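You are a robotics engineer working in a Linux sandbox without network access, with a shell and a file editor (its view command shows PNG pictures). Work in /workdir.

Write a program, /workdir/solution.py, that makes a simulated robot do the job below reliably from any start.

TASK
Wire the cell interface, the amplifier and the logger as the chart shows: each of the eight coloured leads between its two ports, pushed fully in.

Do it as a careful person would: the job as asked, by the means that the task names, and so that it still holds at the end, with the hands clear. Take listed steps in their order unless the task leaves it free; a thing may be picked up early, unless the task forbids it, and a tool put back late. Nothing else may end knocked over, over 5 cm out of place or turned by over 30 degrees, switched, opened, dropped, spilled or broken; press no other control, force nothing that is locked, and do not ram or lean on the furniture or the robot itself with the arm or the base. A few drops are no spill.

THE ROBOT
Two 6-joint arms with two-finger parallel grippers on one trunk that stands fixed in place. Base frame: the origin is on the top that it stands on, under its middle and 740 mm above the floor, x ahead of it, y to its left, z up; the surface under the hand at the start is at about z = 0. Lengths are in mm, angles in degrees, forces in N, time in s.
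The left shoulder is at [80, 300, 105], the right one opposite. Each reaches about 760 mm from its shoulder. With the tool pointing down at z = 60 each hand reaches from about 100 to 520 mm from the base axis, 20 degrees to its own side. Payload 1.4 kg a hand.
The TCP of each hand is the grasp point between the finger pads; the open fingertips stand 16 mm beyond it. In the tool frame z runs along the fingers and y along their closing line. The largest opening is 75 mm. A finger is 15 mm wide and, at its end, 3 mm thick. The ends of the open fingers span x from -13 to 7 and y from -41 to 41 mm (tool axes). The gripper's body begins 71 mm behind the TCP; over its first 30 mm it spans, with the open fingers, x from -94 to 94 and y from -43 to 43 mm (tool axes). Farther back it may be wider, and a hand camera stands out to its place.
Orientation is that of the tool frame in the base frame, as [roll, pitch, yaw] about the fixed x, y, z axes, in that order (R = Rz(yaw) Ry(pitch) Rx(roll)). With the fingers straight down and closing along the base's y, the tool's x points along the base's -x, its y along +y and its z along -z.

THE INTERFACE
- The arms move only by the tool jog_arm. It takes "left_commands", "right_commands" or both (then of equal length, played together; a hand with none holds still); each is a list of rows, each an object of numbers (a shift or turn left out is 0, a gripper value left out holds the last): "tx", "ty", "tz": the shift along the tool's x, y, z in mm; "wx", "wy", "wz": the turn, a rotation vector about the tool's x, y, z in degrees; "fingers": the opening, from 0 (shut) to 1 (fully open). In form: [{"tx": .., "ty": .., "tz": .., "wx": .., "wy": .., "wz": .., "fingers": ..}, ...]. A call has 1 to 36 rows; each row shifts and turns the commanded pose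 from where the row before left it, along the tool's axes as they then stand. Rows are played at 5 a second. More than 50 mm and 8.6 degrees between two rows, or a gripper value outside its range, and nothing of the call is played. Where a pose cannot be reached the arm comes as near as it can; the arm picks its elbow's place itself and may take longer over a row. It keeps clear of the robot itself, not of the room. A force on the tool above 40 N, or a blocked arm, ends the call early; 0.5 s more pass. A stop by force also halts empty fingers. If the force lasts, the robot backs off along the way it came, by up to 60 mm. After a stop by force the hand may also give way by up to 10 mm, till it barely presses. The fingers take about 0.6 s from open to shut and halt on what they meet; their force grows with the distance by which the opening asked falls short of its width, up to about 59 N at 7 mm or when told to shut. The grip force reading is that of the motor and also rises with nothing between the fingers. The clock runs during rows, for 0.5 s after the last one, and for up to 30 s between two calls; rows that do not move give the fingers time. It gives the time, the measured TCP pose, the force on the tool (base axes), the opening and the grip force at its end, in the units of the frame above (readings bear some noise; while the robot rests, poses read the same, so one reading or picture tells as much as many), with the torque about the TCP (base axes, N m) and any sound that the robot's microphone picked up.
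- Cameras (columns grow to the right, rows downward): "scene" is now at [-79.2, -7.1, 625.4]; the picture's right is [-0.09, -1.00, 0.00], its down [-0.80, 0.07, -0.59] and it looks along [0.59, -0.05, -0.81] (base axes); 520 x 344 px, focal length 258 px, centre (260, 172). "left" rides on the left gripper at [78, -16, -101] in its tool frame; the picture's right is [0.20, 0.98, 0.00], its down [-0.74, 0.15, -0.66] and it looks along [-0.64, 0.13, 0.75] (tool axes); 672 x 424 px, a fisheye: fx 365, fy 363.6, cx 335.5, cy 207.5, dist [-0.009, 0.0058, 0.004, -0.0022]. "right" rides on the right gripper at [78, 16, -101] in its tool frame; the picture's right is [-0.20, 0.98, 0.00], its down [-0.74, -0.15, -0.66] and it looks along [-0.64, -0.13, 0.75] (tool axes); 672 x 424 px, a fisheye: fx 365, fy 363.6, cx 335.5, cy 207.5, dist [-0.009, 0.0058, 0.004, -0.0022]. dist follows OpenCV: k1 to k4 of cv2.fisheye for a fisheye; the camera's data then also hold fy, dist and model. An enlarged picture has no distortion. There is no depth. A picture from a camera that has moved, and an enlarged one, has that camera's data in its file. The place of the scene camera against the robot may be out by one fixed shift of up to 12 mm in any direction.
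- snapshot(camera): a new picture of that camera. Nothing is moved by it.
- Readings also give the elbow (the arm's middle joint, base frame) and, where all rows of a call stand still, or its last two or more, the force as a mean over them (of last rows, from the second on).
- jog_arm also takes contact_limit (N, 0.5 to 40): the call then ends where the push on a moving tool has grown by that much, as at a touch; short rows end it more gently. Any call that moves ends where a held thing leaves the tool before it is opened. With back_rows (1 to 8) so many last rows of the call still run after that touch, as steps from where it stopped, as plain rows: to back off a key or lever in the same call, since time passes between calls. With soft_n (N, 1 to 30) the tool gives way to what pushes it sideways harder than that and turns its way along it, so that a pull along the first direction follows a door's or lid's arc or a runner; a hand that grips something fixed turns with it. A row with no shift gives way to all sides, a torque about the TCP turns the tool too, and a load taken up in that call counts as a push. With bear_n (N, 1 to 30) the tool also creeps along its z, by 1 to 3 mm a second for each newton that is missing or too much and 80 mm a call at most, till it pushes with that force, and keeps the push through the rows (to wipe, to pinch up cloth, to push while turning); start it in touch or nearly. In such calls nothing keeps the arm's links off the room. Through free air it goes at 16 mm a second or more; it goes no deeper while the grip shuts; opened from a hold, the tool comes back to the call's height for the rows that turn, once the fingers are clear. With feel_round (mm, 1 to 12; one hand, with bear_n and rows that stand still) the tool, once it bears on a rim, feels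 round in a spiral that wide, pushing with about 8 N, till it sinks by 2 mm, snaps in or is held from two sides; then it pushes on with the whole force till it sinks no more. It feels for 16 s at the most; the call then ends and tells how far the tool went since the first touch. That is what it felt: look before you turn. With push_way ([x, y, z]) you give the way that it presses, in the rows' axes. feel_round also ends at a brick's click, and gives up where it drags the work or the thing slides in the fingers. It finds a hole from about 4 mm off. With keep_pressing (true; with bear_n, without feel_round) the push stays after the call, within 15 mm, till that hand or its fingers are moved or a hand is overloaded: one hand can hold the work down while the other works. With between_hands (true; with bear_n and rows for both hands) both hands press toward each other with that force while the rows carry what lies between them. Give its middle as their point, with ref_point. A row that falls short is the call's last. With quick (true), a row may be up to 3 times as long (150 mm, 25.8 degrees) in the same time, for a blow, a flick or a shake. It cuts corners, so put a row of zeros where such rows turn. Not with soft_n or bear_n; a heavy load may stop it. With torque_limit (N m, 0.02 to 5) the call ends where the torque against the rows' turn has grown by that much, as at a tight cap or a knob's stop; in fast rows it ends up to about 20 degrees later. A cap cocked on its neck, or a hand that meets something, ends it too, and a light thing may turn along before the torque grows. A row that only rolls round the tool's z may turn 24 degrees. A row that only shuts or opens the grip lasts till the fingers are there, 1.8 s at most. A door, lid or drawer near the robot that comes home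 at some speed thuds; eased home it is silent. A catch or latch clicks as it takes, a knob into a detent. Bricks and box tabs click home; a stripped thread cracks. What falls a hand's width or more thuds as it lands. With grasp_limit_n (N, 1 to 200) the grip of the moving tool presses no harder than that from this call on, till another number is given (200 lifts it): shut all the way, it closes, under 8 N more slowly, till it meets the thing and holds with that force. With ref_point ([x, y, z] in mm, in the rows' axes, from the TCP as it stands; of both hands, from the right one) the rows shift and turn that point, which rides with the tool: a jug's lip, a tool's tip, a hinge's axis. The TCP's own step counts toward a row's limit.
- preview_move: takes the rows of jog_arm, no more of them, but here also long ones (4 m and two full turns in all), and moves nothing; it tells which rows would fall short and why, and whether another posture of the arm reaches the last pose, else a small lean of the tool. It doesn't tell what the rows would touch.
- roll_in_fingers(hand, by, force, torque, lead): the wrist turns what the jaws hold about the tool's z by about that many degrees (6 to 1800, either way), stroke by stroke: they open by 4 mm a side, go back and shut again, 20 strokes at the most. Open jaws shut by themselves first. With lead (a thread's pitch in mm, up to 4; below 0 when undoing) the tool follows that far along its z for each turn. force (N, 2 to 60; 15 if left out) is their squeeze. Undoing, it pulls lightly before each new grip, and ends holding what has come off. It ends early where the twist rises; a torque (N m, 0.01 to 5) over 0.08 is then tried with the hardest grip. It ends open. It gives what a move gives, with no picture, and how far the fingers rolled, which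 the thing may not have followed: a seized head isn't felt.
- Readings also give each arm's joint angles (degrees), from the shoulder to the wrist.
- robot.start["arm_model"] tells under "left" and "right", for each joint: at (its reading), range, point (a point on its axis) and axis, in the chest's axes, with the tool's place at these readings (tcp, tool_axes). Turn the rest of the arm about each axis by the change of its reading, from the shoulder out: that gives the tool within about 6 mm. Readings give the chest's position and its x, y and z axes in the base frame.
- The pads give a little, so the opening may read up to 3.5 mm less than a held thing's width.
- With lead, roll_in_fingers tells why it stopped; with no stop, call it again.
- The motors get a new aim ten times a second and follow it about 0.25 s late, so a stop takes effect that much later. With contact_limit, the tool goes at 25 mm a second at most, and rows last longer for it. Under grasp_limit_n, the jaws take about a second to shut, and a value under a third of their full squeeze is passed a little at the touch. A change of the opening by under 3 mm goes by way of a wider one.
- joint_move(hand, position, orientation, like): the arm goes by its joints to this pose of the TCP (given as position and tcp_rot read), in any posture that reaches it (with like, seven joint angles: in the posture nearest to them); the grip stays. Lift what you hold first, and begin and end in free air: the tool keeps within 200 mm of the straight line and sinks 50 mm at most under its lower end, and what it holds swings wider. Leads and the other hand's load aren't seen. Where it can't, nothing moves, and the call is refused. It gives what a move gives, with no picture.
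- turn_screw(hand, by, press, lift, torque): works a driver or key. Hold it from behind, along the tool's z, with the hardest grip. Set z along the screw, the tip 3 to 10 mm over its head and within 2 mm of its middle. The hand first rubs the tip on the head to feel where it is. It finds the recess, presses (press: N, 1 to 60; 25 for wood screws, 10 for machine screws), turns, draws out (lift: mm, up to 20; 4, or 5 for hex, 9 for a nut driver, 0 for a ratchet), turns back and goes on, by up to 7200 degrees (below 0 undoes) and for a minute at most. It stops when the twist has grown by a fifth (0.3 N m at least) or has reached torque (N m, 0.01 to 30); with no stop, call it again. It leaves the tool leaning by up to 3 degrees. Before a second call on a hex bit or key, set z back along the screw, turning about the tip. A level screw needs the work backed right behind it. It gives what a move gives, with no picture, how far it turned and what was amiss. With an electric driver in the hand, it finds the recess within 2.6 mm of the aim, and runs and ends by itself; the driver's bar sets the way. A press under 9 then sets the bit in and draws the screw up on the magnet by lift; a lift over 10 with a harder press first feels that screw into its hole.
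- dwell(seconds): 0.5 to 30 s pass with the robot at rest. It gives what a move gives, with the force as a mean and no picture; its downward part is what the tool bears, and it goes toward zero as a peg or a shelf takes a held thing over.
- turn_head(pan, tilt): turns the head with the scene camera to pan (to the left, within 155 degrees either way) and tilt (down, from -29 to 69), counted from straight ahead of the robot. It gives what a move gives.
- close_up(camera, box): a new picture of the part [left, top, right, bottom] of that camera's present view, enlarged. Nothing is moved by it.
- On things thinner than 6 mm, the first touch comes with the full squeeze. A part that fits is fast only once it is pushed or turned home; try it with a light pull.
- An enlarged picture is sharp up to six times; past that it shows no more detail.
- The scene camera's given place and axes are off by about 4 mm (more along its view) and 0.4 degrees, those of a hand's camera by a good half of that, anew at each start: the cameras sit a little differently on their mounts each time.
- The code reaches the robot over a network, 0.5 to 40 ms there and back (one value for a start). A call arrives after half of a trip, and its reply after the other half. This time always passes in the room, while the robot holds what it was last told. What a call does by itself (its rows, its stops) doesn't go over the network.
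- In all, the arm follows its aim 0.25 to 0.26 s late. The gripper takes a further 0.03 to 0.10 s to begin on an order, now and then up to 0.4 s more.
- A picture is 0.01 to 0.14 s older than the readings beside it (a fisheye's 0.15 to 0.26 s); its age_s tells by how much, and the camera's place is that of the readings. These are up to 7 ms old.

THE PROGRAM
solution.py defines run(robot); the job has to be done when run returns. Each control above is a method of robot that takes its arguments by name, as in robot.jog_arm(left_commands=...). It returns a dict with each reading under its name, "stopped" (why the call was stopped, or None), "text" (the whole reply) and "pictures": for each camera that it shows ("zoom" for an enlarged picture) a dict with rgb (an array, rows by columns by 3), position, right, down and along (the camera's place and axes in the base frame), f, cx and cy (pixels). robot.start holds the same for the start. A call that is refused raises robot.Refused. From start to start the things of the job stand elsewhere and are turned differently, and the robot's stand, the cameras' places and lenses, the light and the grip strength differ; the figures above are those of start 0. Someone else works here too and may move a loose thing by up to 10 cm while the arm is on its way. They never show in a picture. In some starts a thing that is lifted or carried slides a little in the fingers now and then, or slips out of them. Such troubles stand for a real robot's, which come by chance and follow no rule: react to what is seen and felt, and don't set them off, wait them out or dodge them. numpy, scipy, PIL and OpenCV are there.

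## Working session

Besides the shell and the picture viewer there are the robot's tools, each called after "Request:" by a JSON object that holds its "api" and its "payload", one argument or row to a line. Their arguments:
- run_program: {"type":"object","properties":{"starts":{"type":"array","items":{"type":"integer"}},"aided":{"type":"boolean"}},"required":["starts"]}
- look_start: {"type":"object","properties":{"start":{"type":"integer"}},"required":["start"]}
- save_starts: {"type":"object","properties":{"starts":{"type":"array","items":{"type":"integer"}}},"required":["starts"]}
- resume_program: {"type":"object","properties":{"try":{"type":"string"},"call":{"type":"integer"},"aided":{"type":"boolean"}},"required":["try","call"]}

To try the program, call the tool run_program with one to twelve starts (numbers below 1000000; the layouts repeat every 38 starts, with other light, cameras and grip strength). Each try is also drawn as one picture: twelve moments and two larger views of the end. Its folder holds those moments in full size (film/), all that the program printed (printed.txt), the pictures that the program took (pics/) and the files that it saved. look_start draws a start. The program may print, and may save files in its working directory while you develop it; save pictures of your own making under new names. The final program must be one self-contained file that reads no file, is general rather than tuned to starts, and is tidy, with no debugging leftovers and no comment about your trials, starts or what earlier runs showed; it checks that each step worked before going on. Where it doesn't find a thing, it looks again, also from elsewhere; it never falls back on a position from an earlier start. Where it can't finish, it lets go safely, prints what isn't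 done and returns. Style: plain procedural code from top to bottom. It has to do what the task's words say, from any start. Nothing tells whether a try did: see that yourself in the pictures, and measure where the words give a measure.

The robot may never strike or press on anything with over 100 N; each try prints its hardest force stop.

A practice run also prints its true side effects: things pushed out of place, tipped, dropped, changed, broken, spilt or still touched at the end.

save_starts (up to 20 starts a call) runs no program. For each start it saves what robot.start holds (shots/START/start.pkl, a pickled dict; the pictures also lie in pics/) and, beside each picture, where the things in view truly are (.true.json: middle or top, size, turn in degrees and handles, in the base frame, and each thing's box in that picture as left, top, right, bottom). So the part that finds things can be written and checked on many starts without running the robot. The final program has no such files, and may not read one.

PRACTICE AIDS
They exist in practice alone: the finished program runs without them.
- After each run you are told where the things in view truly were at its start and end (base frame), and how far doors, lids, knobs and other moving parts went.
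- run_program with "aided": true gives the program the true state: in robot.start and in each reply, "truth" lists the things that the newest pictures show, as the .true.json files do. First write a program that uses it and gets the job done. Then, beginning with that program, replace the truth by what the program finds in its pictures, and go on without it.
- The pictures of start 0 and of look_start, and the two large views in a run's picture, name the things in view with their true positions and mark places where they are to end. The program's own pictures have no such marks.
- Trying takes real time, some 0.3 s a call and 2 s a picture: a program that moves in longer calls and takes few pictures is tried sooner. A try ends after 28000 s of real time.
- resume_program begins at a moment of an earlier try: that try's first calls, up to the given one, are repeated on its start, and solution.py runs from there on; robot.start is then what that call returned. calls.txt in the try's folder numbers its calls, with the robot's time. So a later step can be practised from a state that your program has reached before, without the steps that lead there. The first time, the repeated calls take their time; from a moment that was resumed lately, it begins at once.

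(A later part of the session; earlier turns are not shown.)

View /workdir/tmp/a.jpg

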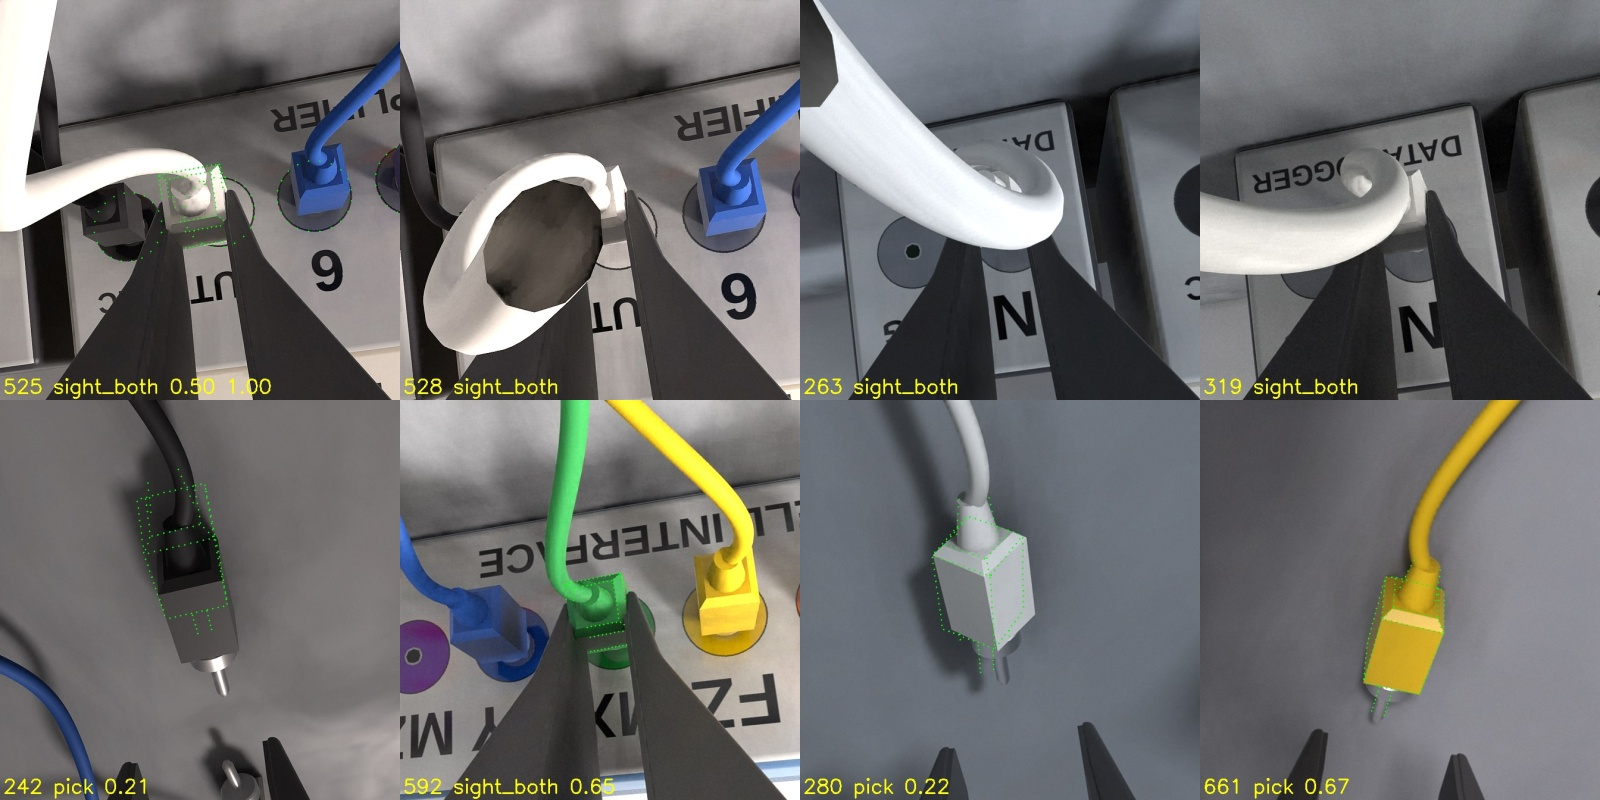

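```bash
cd /workdir && wc -l parts/*.py && cat parts/p1_geometry.py parts/p2_edges.py
```

```text
  165 parts/p1_geometry.py
  182 parts/p2_edges.py
  382 parts/p3_belief.py
  191 parts/p4_motion.py
  286 parts/p5_handling.py
  323 parts/p6_plan.py
 1529 total
from collections import Counter
from contextlib import suppress
from types import SimpleNamespace

import cv2
import numpy as np
from scipy.ndimage import percentile_filter
from scipy.spatial.transform import Rotation

# Lengths are in mm, angles in degrees, poses are 4x4 matrices.

# The chart: the two ports of each lead, as (box, place counted from the left).
INTERFACE, AMPLIFIER, LOGGER = 0, 1, 2
CHART = {
    'red': [(INTERFACE, 0), (AMPLIFIER, 1)],      # FX - 2
    'orange': [(INTERFACE, 1), (AMPLIFIER, 0)],   # FY - 1
    'yellow': [(INTERFACE, 2), (AMPLIFIER, 3)],   # FZ - 4
    'green': [(INTERFACE, 3), (AMPLIFIER, 2)],    # MX - 3
    'blue': [(INTERFACE, 4), (AMPLIFIER, 5)],     # MY - 6
    'purple': [(INTERFACE, 5), (AMPLIFIER, 4)],   # MZ - 5
    'white': [(AMPLIFIER, 6), (LOGGER, 0)],       # OUT - IN
    'black': [(AMPLIFIER, 7), (LOGGER, 1)],       # SYNC - TRIG
}

HUES = {'red': 33, 'orange': 56, 'yellow': 78, 'green': 162, 'blue': 249, 'purple': 306}

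# A box's frame sits in its first port, with x into the box and z up.
PORTS, BOX_HEIGHT, BOX_DEPTH = (6, 8, 2), (84, 94, 84), 125
PITCH, PORT_Z, DISC, PANEL_RIM = 32.0, 41.0, 12.07, 25.0

# A plug's frame sits in the middle of its square body, with x toward the pin.
HALF, TIP, COLLAR, TAIL = 7.0, 29.7, 16.0, -21.0
FULL_DEPTH = TIP - COLLAR
HOME_DEPTH = 12.2                # a pin that is deeper than this has passed the port's catch
BEND = np.array([-50.0, 0, 0])   # the stiff cable runs straight to about here
SPAN = 277.0                     # a lead's length between the bends at its two ends

# The arms. Joint angles are counted alike for both, from the base to the wrist.
SIDE = {'left': 1, 'right': -1}
UPPER_ARM, FOREARM, FOREARM_BEND, WRIST = 264.0, 252.24, 13.76, 74.0
WRIST_TO_TCP = np.array([44.2, 0.0, 166.7])
JOINT_LOW = np.array([-140, -84, 12, -84, -82, -114.0])
JOINT_HIGH = np.array([140, 110, 168, 84, 82, 114.0])
STIFFNESS = np.array([225, 225, 300, 15, 13, 13]) * 1000.0   # of the soft joints, in N mm a radian
RAISED, PARKED = np.array([[0, -38, 100, 13, 0, 0.0], [0, -36, 92, -34, 0, 0]])
FULL_OPENING = 75.0
LEAN = 42   # with this lean the fingers clear a panel and the camera clears the table


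class Trouble(Exception):
    """A step did not work; the hand withdraws and the scene is looked at anew."""


# ---------------------------------------------------------------- geometry

def turn(x=0.0, y=0.0, z=0.0):
    """Rotation matrix of a rotation vector."""
    return cv2.Rodrigues(np.radians([x, y, z]))[0]


def pose(rotation=np.eye(3), place=(0, 0, 0)):
    T = np.eye(4)
    T[:3, :3], T[:3, 3] = rotation, place
    return T


def inverse(T):
    return pose(T[:3, :3].T, -T[:3, :3].T @ T[:3, 3])


def apply(T, points):
    return np.asarray(points) @ T[:3, :3].T + T[:3, 3]


def from_vector(v):
    return pose(turn(*v[3:]), v[:3])


def to_vector(T):
    return np.r_[T[:3, 3], Rotation.from_matrix(T[:3, :3]).as_rotvec(degrees=True)]


def shifted(T, shift):
    return pose(T[:3, :3], T[:3, 3] + shift)


def wrapped(angle, half=180):
    return (angle + half) % (2 * half) - half


def level_pose(place, heading):
    return pose(turn(z=heading), place)


def heading_of(T):
    return np.degrees(np.arctan2(T[1, 0], T[0, 0]))


def tool_pose(place, heading, lean):
    """Fingers down, their tips leaning forward along the heading, the camera behind."""
    return pose(turn(z=heading) @ turn(y=180 - lean), place)


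def links(hand, q):
    """Shoulder, elbow, end of the forearm, wrist point, and the pose of the tool."""
    angles = np.radians([q[1], q[1] + q[2] - FOREARM_BEND, q[1] + q[2] + q[3]])
    lengths = np.array([UPPER_ARM, FOREARM, WRIST])
    out = np.cumsum(np.r_[20, lengths * np.sin(angles)])
    up = np.cumsum(np.r_[105, lengths * np.cos(angles)])
    swing = turn(z=q[0])
    points = np.c_[out, 0 * out, up] @ swing.T + [60, 300 * SIDE[hand], 0]
    R = swing @ turn(y=q[1] + q[2] + q[3]) @ turn(x=q[4]) @ turn(z=q[5])
    return points, pose(R, points[3] + R @ WRIST_TO_TCP)


def forward(hand, q):
    return links(hand, q)[1]


def jacobian(hand, q, point):
    """How a point of the tool moves with each joint, in mm a radian."""
    points, T = links(hand, q)
    across = turn(z=q[0])[:, 1]
    axes = np.array([[0, 0, 1], across, across, across, T[:3, :3] @ turn(z=-q[5])[:, 0], T[:3, 2]])
    return np.cross(axes, apply(T, point) - np.array([[60, 300 * SIDE[hand], 0], *points, points[3]])).T


def joints_for(hand, T):
    """Joint angles for a tool pose; the elbow is straight where the pose is too far off."""
    w = T[:3, 3] - T[:3, :3] @ WRIST_TO_TCP - [60, 300 * SIDE[hand], 105]
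    swing = np.degrees(np.arctan2(w[1], w[0]))
    M = turn(z=-swing) @ T[:3, :3]
    pitch = np.arctan2(M[0, 2], M[2, 2]) % (2 * np.pi)
    out, up = np.hypot(w[0], w[1]) - 20 - WRIST * np.sin(pitch), w[2] - WRIST * np.cos(pitch)
    bend = np.arccos(np.clip((out ** 2 + up ** 2 - UPPER_ARM ** 2 - FOREARM ** 2)
                             / (2 * UPPER_ARM * FOREARM), -1, 1))
    shoulder = np.degrees(np.arctan2(out, up)
                          - np.arctan2(FOREARM * np.sin(bend), UPPER_ARM + FOREARM * np.cos(bend)))
    elbow = np.degrees(bend) + FOREARM_BEND
    return np.array([swing, shoulder, elbow, np.degrees(pitch) - shoulder - elbow,
                     np.degrees(np.arcsin(np.clip(-M[1, 2], -1, 1))),
                     np.degrees(np.arctan2(M[1, 0], M[1, 1]))])


def read_pose(reply, hand):
    return pose(Rotation.from_euler('xyz', reply[hand + '_tcp_rot'], degrees=True).as_matrix(),
                reply[hand + '_position'])


def grid_of(*axes):
    return np.stack(np.meshgrid(*axes, indexing='ij'), -1).astype(float)


def points_of(*axes):
    return grid_of(*axes).reshape(-1, len(axes))


def steps(reach, step):
    return np.arange(-round(reach / step), round(reach / step) + 1) * step


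def box_span(box):
    """The lowest and the highest corner of a box, in its frame."""
    return np.array([[0, -PANEL_RIM - PITCH * (PORTS[box] - 1), -PORT_Z],
                     [BOX_DEPTH, PANEL_RIM, BOX_HEIGHT[box] - PORT_Z]])


# ---------------------------------------------------------------- matching shapes to pictures

def given_pose(picture):
    return pose(np.array([picture['right'], picture['down'], picture['along']]).T, picture['position'])


def pixels(picture, points):
    """Where points show in an undistorted picture, whose camera stands at picture['pose']."""
    local = apply(inverse(picture['pose']), points)
    return local[..., :2] / np.maximum(local[..., 2:], 1.0) * picture['f'] + [picture['cx'], picture['cy']]


def sample(image, at):
    at = np.asarray(at, np.float32)
    return cv2.remap(image, at[..., 0], at[..., 1], cv2.INTER_LINEAR)


def crop(picture, point, half):
    left, top = np.maximum(pixels(picture, point) - half, 0).astype(int)
    return dict(picture, rgb=picture['rgb'][top:top + 2 * half, left:left + 2 * half],
                cx=picture['cx'] - left, cy=picture['cy'] - top)


def silhouettes(picture, solids):
    """1 where the picture shows one of the convex solids, each given by its corners."""
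    mask = np.zeros(picture['rgb'].shape[:2], np.uint8)
    for corners in solids:
        cv2.fillConvexPoly(mask, cv2.convexHull(pixels(picture, corners).clip(-9999, 9999).astype(np.int32)), 1)
    return mask


def logarithm(picture, blur):
    return cv2.GaussianBlur(np.log(picture['rgb'].astype(np.float32) + 8), (0, 0), blur)


def edge_field(picture, blur, crisp=False):
    """The way across the edge at each pixel, as a vector at twice its angle; short if it is faint.

    With crisp, smooth shading does not count as an edge.
    """
    (gx, gy), (wx, wy) = [[cv2.Sobel(image, -1, k, 1 - k) / 8 for k in (1, 0)]
                          for image in (logarithm(picture, blur), logarithm(picture, 2.5 * blur))]
    field = np.dstack([(gx * gx - gy * gy).sum(2), (2 * gx * gy).sum(2)])
    field /= np.linalg.norm(field, axis=2, keepdims=True) + (0.03 / blur) ** 2
    if crisp:
        field *= np.clip(2 - 2 * (gx * wx + gy * wy).sum(2) / ((gx * gx + gy * gy).sum(2) + 1e-9), 0, 1)[..., None]
    return field


def normals_in(picture, points, tangents):
    along = pixels(picture, points + 0.1 * tangents) - pixels(picture, points)
    along /= np.linalg.norm(along, axis=-1, keepdims=True) + 1e-9
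    return np.stack([along[..., 1], -along[..., 0]], -1)


def edge_scores(picture, field, T, outline, shifts):
    """How well an outline at the pose T lies on the picture's edges, for each of the shifts."""
    points, tangents = apply(T, outline[0]), outline[1] @ T[:3, :3].T
    across = normals_in(picture, points + shifts.mean(0), tangents)
    wanted = np.c_[across[:, 0] ** 2 - across[:, 1] ** 2, 2 * across[:, 0] * across[:, 1]]
    found = sample(field, pixels(picture, points + shifts[:, None]))
    return np.maximum(np.einsum('spk,pk->sp', found, wanted), 0).mean(1)


def fit_edges(picture, start, outline, reaches, give, dark=False):
    """Moves a pose till its outline lies on the edges. give: how far it may be off, in its own axes.

    With dark, only edges count that are darker on the inside.
    Returns the pose, the information that the picture holds about it, and the share of the outline found.
    """
    image, (points, tangents) = logarithm(picture, 1.0), outline
    firmness, moved = np.diag(1 / np.square(give)), np.zeros(6)
    for reach in reaches:
        T = start @ from_vector(moved)
        at = pixels(picture, apply(T, points))
        across = normals_in(picture, apply(T, points), tangents @ T[:3, :3].T)
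        offsets = steps(reach + 1, 0.5)
        lines = sample(image, at[:, None] + offsets[:, None] * across[:, None])
        rise, offsets = lines[:, 2:] - lines[:, :-2], offsets[2:-2]
        slope = np.linalg.norm(np.maximum(rise, 0) if dark else rise, axis=2)
        before, here, after = slope[:, :-2], slope[:, 1:-1], slope[:, 2:]
        peaks = np.sqrt(here) * ((here >= before) & (here >= after)) * np.exp(-(offsets / reach) ** 2)
        best = (np.arange(len(at)), peaks.argmax(1))
        bend = np.minimum(before[best] - 2 * here[best] + after[best], -1e-6)
        target = (at * across).sum(1) + offsets[best[1]] + 0.25 * (before[best] - after[best]) / bend
        inside = np.all((at > reach + 2) & (at < np.array(image.shape[1::-1]) - reach - 3), 1)
        seen = inside & (peaks[best] > 0) & (here[best] > 0.012)
        for _ in range(3):
            misses = np.array([(pixels(picture, apply(start @ from_vector(moved + nudge), points)) * across).sum(1)
                               - target for nudge in np.r_[np.zeros((1, 6)), 0.01 * np.eye(6)]])
            miss, slopes = misses[0], (misses[1:] - misses[0]) / 0.01
            weight = 0.5 * seen / (1 + (miss / max(0.7, reach / 3)) ** 2) ** 2
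            information = (slopes * weight) @ slopes.T
            moved -= np.linalg.solve(information + firmness, slopes @ (weight * miss) + firmness @ moved)
    return start @ from_vector(moved), information, np.mean(seen & (abs(miss) < 1)) / max(inside.mean(), 0.2)


def disc_outline(places, dots=40):
    """Points on the rims of the discs at these places in a row, and the rims' directions there."""
    angle = np.tile(np.arange(dots) * 2 * np.pi / dots, len(places))
    middle = -PITCH * np.repeat(places, dots)
    return (np.c_[0 * angle, middle + DISC * np.cos(angle), DISC * np.sin(angle)],
            np.c_[0 * angle, -np.sin(angle), np.cos(angle)])


def behind_body(points, eye):
    """Which points a plug's body hides from the eye; all in the plug's frame."""
    way = eye - points
    way /= np.linalg.norm(way, axis=1, keepdims=True)
    walls = (np.array([[[-10.5, -6.6, -6.6]], [[10.0, 6.6, 6.6]]]) - points) / (way + 1e-9)
    return walls.max(0).min(1) > np.maximum(walls.min(0).max(1), 0)


def plug_outline(eye, spacing):
    """Points on the edges of a plug that show from the eye, and the edges' directions there."""
    profile = np.array([(-12, 0), (-12, 5), (-10, HALF), (10, HALF), (11.2, 5.8), (11.2, 0)])
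    rise = np.diff(profile, axis=0)
    sides = [turn(x=90 * k) for k in range(4)]
    facing = [[(R.T @ eye - [x, 0, half]) @ [-dh, 0, dx] > 0 for (x, half), (dx, dh) in zip(profile, rise)]
              for R in sides]
    edges = []
    for k, R in enumerate(sides):
        for i, (x, half) in enumerate(profile[1:-1], 1):
            if facing[k][i - 1] or facing[k][i]:
                edges.append((R @ [x, -half, half], R @ [x, half, half]))
            if i < 4 and (facing[k][i] or facing[k - 1][i]):
                edges.append((R @ [x, half, half], R @ profile[i + 1, [0, 1, 1]]))
    aside = np.array([0, -eye[2], eye[1]]) / np.hypot(eye[1], eye[2])
    for x0, r0, x1, r1 in ((TAIL, 2.9, -12, 4.3), (11.2, 6, COLLAR, 6), (COLLAR, 1.75, TIP - 2, 1.75)):
        edges += [([x0, 0, 0] + sign * r0 * aside, [x1, 0, 0] + sign * r1 * aside) for sign in (1, -1)]
    points, tangents = [], []
    for a, b in edges:
        length = np.linalg.norm(b - a)
        count = round(length * np.linalg.norm(np.cross(b - a, eye)) / length / np.linalg.norm(eye) / spacing)
        points += [a + (b - a) * (k + 0.5) / count for k in range(count)]
        tangents += [(b - a) / length] * count
    shown = ~behind_body(np.array(points), eye)
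    return np.array(points)[shown], np.array(tangents)[shown]


def eye_of(picture, T):
    return apply(inverse(T), picture['pose'][:3, 3])


def colour_masks(rgb, ground):
    """For each lead, where a picture has its colour; ground is the colour of the bare table."""
    ratio = (rgb + np.float32(1)) / (ground + np.float32(1))
    red, green, blue = ratio[..., 0], ratio[..., 1], ratio[..., 2]
    a, b, light = 0.866 * (red - green), (red + green) / 2 - blue, ratio.max(2)
    hue, vivid = np.degrees(np.arctan2(b, a)), np.hypot(a, b) / light
    masks = {colour: (vivid > 0.28) & (abs(wrapped(hue - middle)) < (11 if middle < 90 else 25))
             for colour, middle in HUES.items()}
    masks['white'] = (vivid < 0.22) & (light > 1.17)
    masks['black'] = (vivid < 0.3) & (light < 0.6)
    return masks


def colour_scores(picture, mask, T, shifts):
    """How well a plug at T fits a mask, for each shift: filled body and tail, bare pin and flanks."""
    body = points_of(steps(8, 4), steps(5, 5), steps(5, 5))
    tail = points_of([-14, -17, -20, -23], [0], [0])
    pin = points_of([14, 17, 20, 23], [0], [0])
    flanks = points_of(steps(8, 4), [-10, 10], [-3, 3])
    scores = 0
    for points, weight in ((body, 1.0), (tail, 0.25), (pin, -0.25), (flanks, -0.3)):
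        points = points if points is body else points[~behind_body(points, eye_of(picture, T))]
        if len(points):
            scores = scores + weight * sample(mask, pixels(picture, apply(T, points) + shifts[:, None])).mean(1)
    return scores


def search_plug(picture, field, mask, poses, shifts, spacing=2.0):
    """Each of the poses with its best shift, as (score, pose), the best first. mask may be None."""
    found = []
    for T in poses:
        scores = edge_scores(picture, field, T, plug_outline(eye_of(picture, T), spacing), shifts)
        if mask is not None:
            scores = scores + colour_scores(picture, mask, T, shifts)
        found.append((scores.max(), shifted(T, shifts[scores.argmax()])))
    return sorted(found, key=lambda pair: -pair[0])
```

```bash
cd /workdir && cat parts/p3_belief.py
```

```text
# ---------------------------------------------------------------- calibration

# One Kalman filter holds, for each arm, the offsets of its joints, their sag under the hand's weight and
# the error of its camera's mount; then the error of the scene camera; then x, y and heading of each box.
ARM_AT, MOUNT_AT, BOXES_AT = {'left': 0, 'right': 18}, {'left': 12, 'right': 30, 'scene': 36}, 42
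ARM_DOUBT = [1.5, 2, 2, 2, 2, 2.5] + [1] * 6 + [0.7, 0.7, 1, 0.25, 0.25, 0.25]
FIRST_DOUBT = ARM_DOUBT * 2 + [7, 7, 8, 0.5, 0.5, 0.5] + [30, 30, 8] * 3


def joint_errors(belief, hand, q):
    offsets, sags = belief[ARM_AT[hand]:ARM_AT[hand] + 12].reshape(2, 6)
    return offsets + sags * jacobian(hand, q, [-30, 0, -110])[2] / 300


def true_pose(belief, hand, read):
    q = joints_for(hand, read)
    return forward(hand, q + joint_errors(belief, hand, q))


def reading_for(belief, hand, T):
    """What the arm reads when its tool truly is at T."""
    q = joints_for(hand, T)
    return forward(hand, q - joint_errors(belief, hand, q - joint_errors(belief, hand, q)))


def where(job, hand):
    return true_pose(job.belief, hand, read_pose(job.reply, hand))


def camera_pose(job, belief, picture):
    camera = picture['camera']
    error = from_vector(belief[MOUNT_AT[camera]:MOUNT_AT[camera] + 6])
    if camera == 'scene':
        return given_pose(picture) @ error
    return true_pose(belief, camera, picture['read']) @ job.mount[camera] @ error


def port_pose(belief, port):
    x, y, heading = belief[BOXES_AT + 3 * port[0]:][:3]
    return level_pose([x, y, PORT_Z], heading) @ pose(place=[0, -PITCH * port[1], 0])


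def seat_pose(job, port):
    """The pose of a plug that is fully in."""
    return port_pose(job.belief, port) @ pose(place=[-COLLAR, 0, 0])


def doubt_box(job, box):
    at = BOXES_AT + 3 * box
    job.doubt[at:at + 3, at:at + 3] += np.diag([1.5, 1.0, 0.4]) ** 2


def place_box(job, box, T):
    job.belief[BOXES_AT + 3 * box:][:3] = *T[:2, 3], heading_of(T)
    doubt_box(job, box)


def learn(job, picture, port, seen, information):
    """Corrects the belief by the pose at which a picture showed a port."""
    measured = inverse(picture['pose']) @ seen

    def miss(belief):
        return to_vector(inverse(measured) @ inverse(camera_pose(job, belief, picture)) @ port_pose(belief, port))

    belief, at = job.belief, MOUNT_AT[picture['camera']]
    for _ in range(2):
        missed = miss(belief)
        slopes = np.array([miss(belief + nudge) - missed for nudge in 0.01 * np.eye(len(belief))]).T / 0.01
        play = slopes[:, at:at + 6] * ([0.6, 0.6, 0.6, 0.3, 0.3, 0.3] if picture['camera'] in SIDE else 0.03)
        noise = (2 * np.linalg.inv(information + 1e-3 * np.eye(6)) + play @ play.T
                 + np.diag([0.5, 0.2, 0.5, 0.3, 1.0, 0.4]) ** 2)
        gain = job.doubt @ slopes.T @ np.linalg.inv(slopes @ job.doubt @ slopes.T + noise)
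        belief = job.belief - gain @ (missed - slopes @ (belief - job.belief))
    job.belief, job.doubt = belief, job.doubt - gain @ slopes @ job.doubt


# ---------------------------------------------------------------- the view from the head

TABLE = grid_of(np.arange(0, 560), np.arange(-780, 781), [HALF])[:, :, 0]


def scene_view(job, region, focus=900):
    """One sharp picture of a region (a list of points), pieced together from enlargements."""
    whole = dict(job.robot.snapshot(camera='scene')['pictures']['scene'], camera='scene')
    whole['pose'] = camera_pose(job, job.belief, whole)
    size, zoom = np.array(whole['rgb'].shape[1::-1]), focus / whole['f']
    at, last = pixels(whole, region) * zoom, np.floor(size * zoom - size)
    low = np.clip(at.min(0), 0, last).astype(int)
    high = np.clip(at.max(0) - size, low, last).astype(int)
    view = dict(whole, rgb=np.zeros((*(high - low + size)[::-1], 3), np.uint8), f=focus,
                cx=whole['cx'] * zoom - low[0], cy=whole['cy'] * zoom - low[1])
    for corner in points_of(*[np.linspace(a, b, int(np.ceil((b - a) / (n - 6))) + 1)
                              for a, b, n in zip(low, high, size)]):
        tile = job.robot.close_up(camera='scene', box=(np.r_[corner, corner + size] / zoom).tolist())
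        tile = tile['pictures']['zoom']
        scale = focus / tile['f']
        place = np.array([[scale, 0, view['cx'] - scale * tile['cx']], [0, scale, view['cy'] - scale * tile['cy']]])
        cv2.warpAffine(tile['rgb'], place, view['rgb'].shape[1::-1], view['rgb'], cv2.INTER_LINEAR,
                       cv2.BORDER_TRANSPARENT)
    return view


def table_view(job):
    sides = (-750, 750) if job.wall is None else (job.wall, job.wall + 1200)
    return scene_view(job, [[x, y, z] for x, z in ((25, 0), (500, 90)) for y in sides])


def find_boxes(view):
    """The poses of the three boxes, by the rows of discs on their panels; None if one is missing."""
    step, field = 1.5, edge_field(view, 1.2)
    spots = grid_of(np.arange(280, 540, step), np.arange(-540, 580, step), [PORT_Z])[:, :, 0]
    discs = {}
    for heading in range(-30, 31, 15):
        T, outline = level_pose((0, 0, 0), heading), disc_outline([0], 20)
        score = np.hstack([edge_scores(view, field, T, outline, strip.reshape(-1, 3)).reshape(strip.shape[:2])
                           for strip in np.array_split(spots, 24, axis=1)])
        discs[heading] = cv2.GaussianBlur(cv2.dilate(score, np.ones((3, 3))), (0, 0), 0.8)
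    light = sum(sample(logarithm(view, 1.5).mean(2), pixels(view, spots + [0, y, 0])) for y in (-7, 7)) / 2

    def at_port(image, heading, place):
        way = turn(z=heading)[1::-1, 1] * PITCH / step
        return cv2.warpAffine(image, np.c_[np.eye(2), place * way], image.shape[::-1])

    boxes = {}
    for box in (AMPLIFIER, INTERFACE, LOGGER):
        allowed, best = 1, 0.7
        if box != AMPLIFIER:
            beside = apply(inverse(boxes[AMPLIFIER]), spots)
            gap = beside[..., 1] - 5 * PITCH if box == INTERFACE else -beside[..., 1] - 7 * PITCH
            allowed = (gap > 35) & (gap < 160) & (abs(beside[..., 0]) < 120)
        for heading in range(-36, 37):
            score = np.mean([at_port(discs[round(heading / 15) * 15], heading, k) for k in range(PORTS[box])], 0)
            if box == AMPLIFIER:   # its last two discs are white and black
                score += 0.15 * np.clip(at_port(light, heading, 6) - at_port(light, heading, 7), 0, 1)
            score *= allowed
            if score.max() > best:
                best, boxes[box] = score.max(), level_pose(spots.reshape(-1, 3)[score.argmax()], heading)
        if box not in boxes:
            return None
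    return boxes


def follow_box(job, view, box):
    """Corrects the belief if a box has shifted."""
    expected, outline = port_pose(job.belief, (box, 0)), disc_outline(range(PORTS[box]), 20)
    plugs = silhouettes(view, [apply(seat_pose(job, port), points_of([-24, 16], [-8, 8], [-8, 8])) for port in job.seated])
    shown = sample(plugs, pixels(view, apply(expected, outline[0]))[None])[0] == 0
    outline, field = tuple(part[shown] for part in outline), edge_field(view, 1.5)
    for reach in (0, 30, 110):
        shifts, best = points_of(steps(reach, 2), steps(reach, 2), [0]), -1
        for heading in steps(reach / 4, 2):
            T = expected @ pose(turn(z=heading))
            scores = edge_scores(view, field, T, outline, shifts)
            if scores.max() > best:
                best, found = scores.max(), shifted(T, shifts[scores.argmax()])
        seen, _, share = fit_edges(view, found, outline, (4, 3, 2, 2), (8, 8, 0.1, 0.1, 0.1, 3), dark=True)
        if share > 0.75:
            if abs(apply(seen, outline[0]) - apply(expected, outline[0])).max() > 3:
                place_box(job, box, seen)
            return


def find_wall(view):
    """The y of the line where the table meets the wall on the right."""
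    strip = TABLE[200:, :420] * [1, 1, 0]
    at = pixels(view, strip)
    slope = abs(cv2.Sobel(sample(logarithm(view, 1.0).mean(2), at), -1, 1, 0))
    return strip[0, np.median(slope * (at[..., 0] < view['rgb'].shape[1] - 5), axis=0).argmax(), 1]


def hidden_table(job, view):
    """Where the boxes or the plugs in them hide the table, and where the robot's black and white parts do."""
    rack = [apply(port_pose(job.belief, (box, 0)), points_of(*box_span(box).T)) for box in range(3)]
    rack += [np.r_[left[[0, 1, 4, 5]], right[[2, 3, 6, 7]]] for left, right in zip(rack, rack[1:])]
    rack += [apply(seat_pose(job, port), points_of([-14, 16], [-8, 8], [-8, 8])) for port in job.seated]
    robot = [points_of([-50, 50], [-50, 50], [0, 40]), points_of([-50, 32], [-800, 800], [0])]
    for hand, side in SIDE.items():
        robot.append(np.concatenate([joint + points_of(*[[-38, 38]] * 3) for joint in links(hand, PARKED)[0][:2]]))
        robot.append(points_of([20, 97], [195 * side, 350 * side], [0, 5]))
        robot.append(points_of([-20, 118], [258 * side, 342 * side], [0, 140]))
    at = pixels(view, TABLE)
    outside = (abs(TABLE[..., 1] - job.wall - 588) > 578) | (TABLE[..., 0] > port_pose(job.belief, (AMPLIFIER, 0))[0, 3] + 90)
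    return (sample(1 - silhouettes(view, rack), at) == 0) | outside, sample(silhouettes(view, robot), at) > 0


def without_specks(mask, least):
    _, labels, sizes, _ = cv2.connectedComponentsWithStats(np.uint8(mask))
    return np.float32(mask & (sizes[labels, cv2.CC_STAT_AREA] >= least))


def survey(job):
    """Looks at the table: the view, and for each lead the colour of the bare table and a map of where it lies.

    The white lead is told from the table's lit parts, the black one from its shaded parts.
    """
    view = table_view(job)
    for box in range(3):
        follow_box(job, view, box)
    above, (rack, robot) = sample(view['rgb'], pixels(view, TABLE)), hidden_table(job, view)
    bare = np.where((rack | robot)[..., None], np.median(above[~rack & ~robot], 0), cv2.blur(above, (3, 3)))
    lit = cv2.resize(percentile_filter(bare[::5, ::5], 68, (13, 13, 1)).astype(np.float32), above.shape[1::-1])
    grounds = {**dict.fromkeys(CHART, lit), 'black': cv2.medianBlur(above, 51)}
    masks = {**colour_masks(above, lit), 'black': colour_masks(above, grounds['black'])['black']}
    masks['black'] &= cv2.dilate(np.uint8(rack), np.ones((13, 13))) == 0
    masks = {colour: mask & ~rack & (~robot | (colour in HUES)) for colour, mask in masks.items()}
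    leads = {colour: without_specks(masks[colour], 35) for colour in HUES}
    for colour in ('white', 'black'):   # the pins and the shadows of the other leads do not count
        leads[colour] = without_specks(masks[colour] & (cv2.dilate(sum(leads.values()), np.ones((11, 11))) == 0), 110)
    return SimpleNamespace(view=view, grounds=grounds, masks=masks, leads=leads)


def on_table(image, points):
    """The values of a map of the table at some points."""
    return sample(image, (np.asarray(points) - TABLE[0, 0])[None, :, 1::-1])[0]


def cable_behind(lead, plug):
    """How much of a cable runs on from the tail of a plug at this pose, from 0 to 1."""
    fan = np.array([[turn(z=off)[:, 0] * -back for off in steps(45, 5)] for back in (14, 18, 22, 26)]) + [TAIL, 0, 0]
    return on_table(lead, apply(plug, fan.reshape(-1, 3))).reshape(4, -1).max(1).mean()


def find_plugs(job, table, colour):
    """The loose plugs of a lead."""
    lead, found, plugs = table.leads[colour], [], []
    filled, shifts = cv2.GaussianBlur(np.float32(table.masks[colour]), (0, 0), 5), points_of(steps(6, 1.5), steps(6, 1.5), [0])
    while filled.max() > 0.44 and len(found) < 10:
        spot = np.unravel_index(filled.argmax(), filled.shape)
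        cv2.circle(filled, spot[::-1], 19, 0, -1)
        near = crop(table.view, TABLE[spot], 60)
        field, mask = edge_field(near, 1.0), np.float32(colour_masks(near['rgb'], table.grounds[colour][spot])[colour])
        fitted = search_plug(near, field, mask, [level_pose(TABLE[spot], h) for h in range(0, 360, 12)], shifts)
        T = max(fitted, key=lambda pair: pair[0] + 0.3 * cable_behind(lead, pair[1]))[1]
        score, T = search_plug(near, field, mask, [T @ pose(turn(z=h)) for h in steps(9, 3)], shifts / 3, 1.0)[0]
        misses = sum(name == colour and np.linalg.norm(place - T[:3, 3]) < 12 for name, place in job.missed)
        found.append((score + 0.3 * cable_behind(lead, T) - 0.2 * misses, T))
    for score, T in sorted(found, key=lambda pair: -pair[0]):
        if score > 1.3 and all(np.linalg.norm(T[:3, 3] - other.pose[:3, 3]) > 28 for other in plugs):
            plugs.append(SimpleNamespace(colour=colour, pose=T, score=score))
    return plugs[:sum(port not in job.seated for port in CHART[colour])]


# ---------------------------------------------------------------- the view from a hand

FINGER = np.array([(7, 16, 3), (-5, 16, 3), (7, -12, 7), (-31, -12, 7), (7, -56, 25), (-52, -34, 16)])  # x, z, thick


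def hand_view(job, hand, point, half):
    """An enlarged picture from a hand's camera, round a point given in the tool's frame."""
    whole = job.robot.start['pictures'][hand]
    way = apply(inverse(job.mount[hand]), point)
    aside = np.hypot(way[0], way[1]) + 1e-9
    middle = way[:2] / aside * np.arctan2(aside, way[2]) * whole['f'] + [whole['cx'], whole['cy']]
    middle = np.clip(middle, half, np.array(whole['rgb'].shape[1::-1]) - half)
    picture = job.robot.close_up(camera=hand, box=np.r_[middle - half, middle + half].tolist())['pictures']['zoom']
    picture = dict(picture, camera=hand, read=given_pose(picture) @ inverse(job.given_mount[hand]))
    return dict(picture, pose=camera_pose(job, job.belief, picture), tool=true_pose(job.belief, hand, picture['read']))


def measure_mount(job, hand):
    """Finds where a hand's camera truly sits, by the tips of the open fingers against the wall."""
    tips = np.array([[7, 39.2, 16], [7, -39.2, 16]])
    picture = dict(hand_view(job, hand, tips.mean(0), 150), pose=job.mount[hand])
    grey, sums, targets = cv2.GaussianBlur(picture['rgb'].mean(2), (0, 0), 1), 0, 0
    for tip, (u, v) in zip(tips, pixels(picture, tips).astype(int)):
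        left, top = max(u - 60, 0), max(v - 60, 0)
        window = grey[top:v + 60, left:u + 60]
        dark = window < (np.median(window[:10]) + np.percentile(window, 2)) / 2
        row = np.argmax(dark.sum(1) >= 4)
        if row == 0:
            return
        column = np.nonzero(dark[row:row + 4])[1].mean()
        ray = job.mount[hand][:3, :3] @ [left + column - picture['cx'], top + row - picture['cy'], picture['f']]
        across = np.eye(3) - np.outer(ray, ray) / (ray @ ray)
        sums, targets = sums + across, targets + across @ tip
    place = np.linalg.solve(sums, targets)
    if np.linalg.norm(place - job.mount[hand][:3, 3]) < 12:
        job.mount[hand] = pose(job.mount[hand][:3, :3], place)


def unhidden(job, picture, T, outline, plugs=()):
    """The part of an outline at the pose T that neither the fingers nor these plugs hide."""
    half = job.reply[picture['camera'] + '_gripper_width'] / 2
    solids = [apply(picture['tool'], [(x, side * (half + y), z) for x, z, thick in FINGER for y in (0, thick)])
              for side in (1, -1)]
    solids += [apply(plug, points_of([-12, 15], [-7.5, 7.5], [-7.5, 7.5])) for plug in plugs]
    shown = sample(1 - silhouettes(picture, solids), pixels(picture, apply(T, outline[0]))[None])[0] > 0
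    return outline[0][shown], outline[1][shown]


def sight_port(job, picture, port, expected, reach, plugs=(), least=0.4):
    """The pose of a port in a hand's picture, the information on it, and the share of the discs' rims found.

    reach: how far off it may be.
    """
    plugs = [*plugs, *(expected @ inverse(port_pose(job.belief, port)) @ seat_pose(job, other)
                       for other in job.seated)]
    places = np.arange(PORTS[port[0]]) - port[1]
    outline = unhidden(job, picture, expected, disc_outline(places, 16 if reach > 15 else 40), plugs)
    if len(outline[0]) < 12:
        raise Trouble('the panel is hidden')
    step = 1.5 if reach > 15 else 0.5
    scale = picture['f'] / np.linalg.norm(eye_of(picture, expected))
    field = edge_field(picture, 0.7 * step * scale)
    shifts = points_of([0], steps(reach, step), steps(reach, step)) @ expected[:3, :3].T
    toward = -eye_of(picture, expected) / np.linalg.norm(eye_of(picture, expected))
    best = -1
    for depth, roll in points_of(steps(reach / 2, 3 * reach / 8 + 2), steps(reach / 6, 2)):
        T = expected @ pose(turn(*(roll * toward)), depth * toward)
        scores = edge_scores(picture, field, T, outline, shifts)
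        if scores.max() > best:
            best, found = scores.max(), shifted(T, shifts[scores.argmax()])
    give, fitted = [5] * 3 + [reach / 10 + 0.7] * 3, []
    for slip in (0, -PITCH, PITCH) if reach > 15 else (0,):   # the row also matches one place off
        T = found @ pose(place=[0, slip, 0])
        outline = unhidden(job, picture, T, disc_outline(places, 60), plugs)
        if len(outline[0]) > 12:
            fitted.append(fit_edges(picture, T, outline, (6, 4, 3, 2, 2), give, dark=True))
    fitted.sort(key=lambda fit: 0.002 * abs(apply(inverse(expected), fit[0][:3, 3])[1]) - fit[2])
    if not fitted or fitted[0][2] < least:
        raise Trouble('the panel is not seen well')
    return fitted[0]


def fit_plug(job, picture, mask, poses, shifts, give):
    """Searches the poses with the shifts for a plug and fits the best finds; returns a score and the pose."""
    scale = picture['f'] / np.linalg.norm(eye_of(picture, poses[0]))
    fine, fitted = edge_field(picture, 0.2 * scale, True), []
    for _, T in search_plug(picture, edge_field(picture, 0.45 * scale, True), mask, poses, shifts, 1.5)[:4]:
        for reaches in ((10, 7, 5), (4, 3, 2, 2)):
            outline = unhidden(job, picture, T, plug_outline(eye_of(picture, T), 0.7))
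            if len(outline[0]) > 40:
                T = fit_edges(picture, T, outline, reaches, give)[0]
        fitted.append(T)
    return search_plug(picture, fine, None, fitted, np.zeros((1, 3)), 0.7)[0]


def sight_lying_plug(job, picture, plug):
    """The pose of a plug on the table in a hand's picture. It may lie tilted on another lead."""
    around = apply(plug.pose, points_of(steps(30, 5), [-25, -20, -15, 15, 20, 25], [-HALF]))
    ground = np.median(sample(picture['rgb'], pixels(picture, around)[None])[0], axis=0)
    masks = colour_masks(picture['rgb'], ground)
    mask = masks[plug.colour] if plug.colour != 'white' else ~np.any([masks[c] for c in masks if c != 'white'], 0)
    mask = 0.4 * cv2.GaussianBlur(mask.astype(np.float32), (0, 0), 2)
    shifts = points_of(steps(14, 0.8), steps(12, 0.8), [0]) @ plug.pose[:3, :3].T
    best = (0, None)
    for tilts in ([(0, 0)], points_of(steps(30, 15), steps(12, 12))):
        poses = [plug.pose @ pose(turn(z=h) @ turn(y=pitch) @ turn(x=roll))
                 for roll, pitch in tilts for h in steps(18, 6 if len(tilts) == 1 else 9)]
        best = max(best, fit_plug(job, picture, mask, poses, shifts, (3, 3, 3, 6, 5, 5)), key=lambda pair: pair[0])
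        if best[0] > 0.55:
            break
    if best[0] < 0.36:
        job.missed.append((plug.colour, plug.pose[:3, 3]))
        raise Trouble('the plug is not where it was')
    return best[1]


def sight_held_plug(job, picture, grip):
    """The pose of the held plug in the tool's frame: its place by its back, its tilt by the far edge of its top."""
    start = picture['tool'] @ grip
    picture = crop(picture, start[:3, 3], 150)
    field, eye = edge_field(picture, 1.5, True), eye_of(picture, start)
    points, tangents = plug_outline(eye, 0.7)
    back = tuple(part[abs(points[:, 0] + 11) < 1.1] for part in (points, tangents))
    shifts, best = points_of([0], steps(2, 0.2), steps(6, 0.2)) @ start[:3, :3].T, -1
    for depth in steps(8, 2):
        T = start @ pose(place=-depth * eye / np.linalg.norm(eye))
        scores = edge_scores(picture, field, T, back, shifts) - 0.0006 * depth ** 2
        if scores.max() > best:
            best, found = scores.max(), shifted(T, shifts[scores.argmax()])
    found = fit_edges(picture, found, back, (3, 2, 2), (2, 1, 2, 0.7, 0.1, 0.1))[0]
    far, hinge = (points_of([10], steps(4.5, 0.5), [HALF]), np.tile([0, 1.0, 0], (19, 1))), pose(place=[-10, 0, HALF])
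    tilted = {pitch: found @ hinge @ pose(turn(y=pitch)) @ inverse(hinge) for pitch in steps(14, 0.25)}
    T = tilted[max(tilted, key=lambda pitch: edge_scores(picture, field, tilted[pitch], far, np.zeros((1, 3)))[0]
                   * (0.45 + 0.55 * np.exp(-(pitch / 5) ** 2)) * (eye_of(picture, tilted[pitch])[2] > HALF + 5))]
    outline = unhidden(job, picture, T, plug_outline(eye_of(picture, T), 0.5))
    if best < 0.33 or len(outline[0]) < 40:
        raise Trouble('the plug is not seen well in the fingers')
    return inverse(picture['tool']) @ fit_edges(picture, T, outline, (2, 2), (2, 1, 2, 0.7, 3, 0.4))[0]
```

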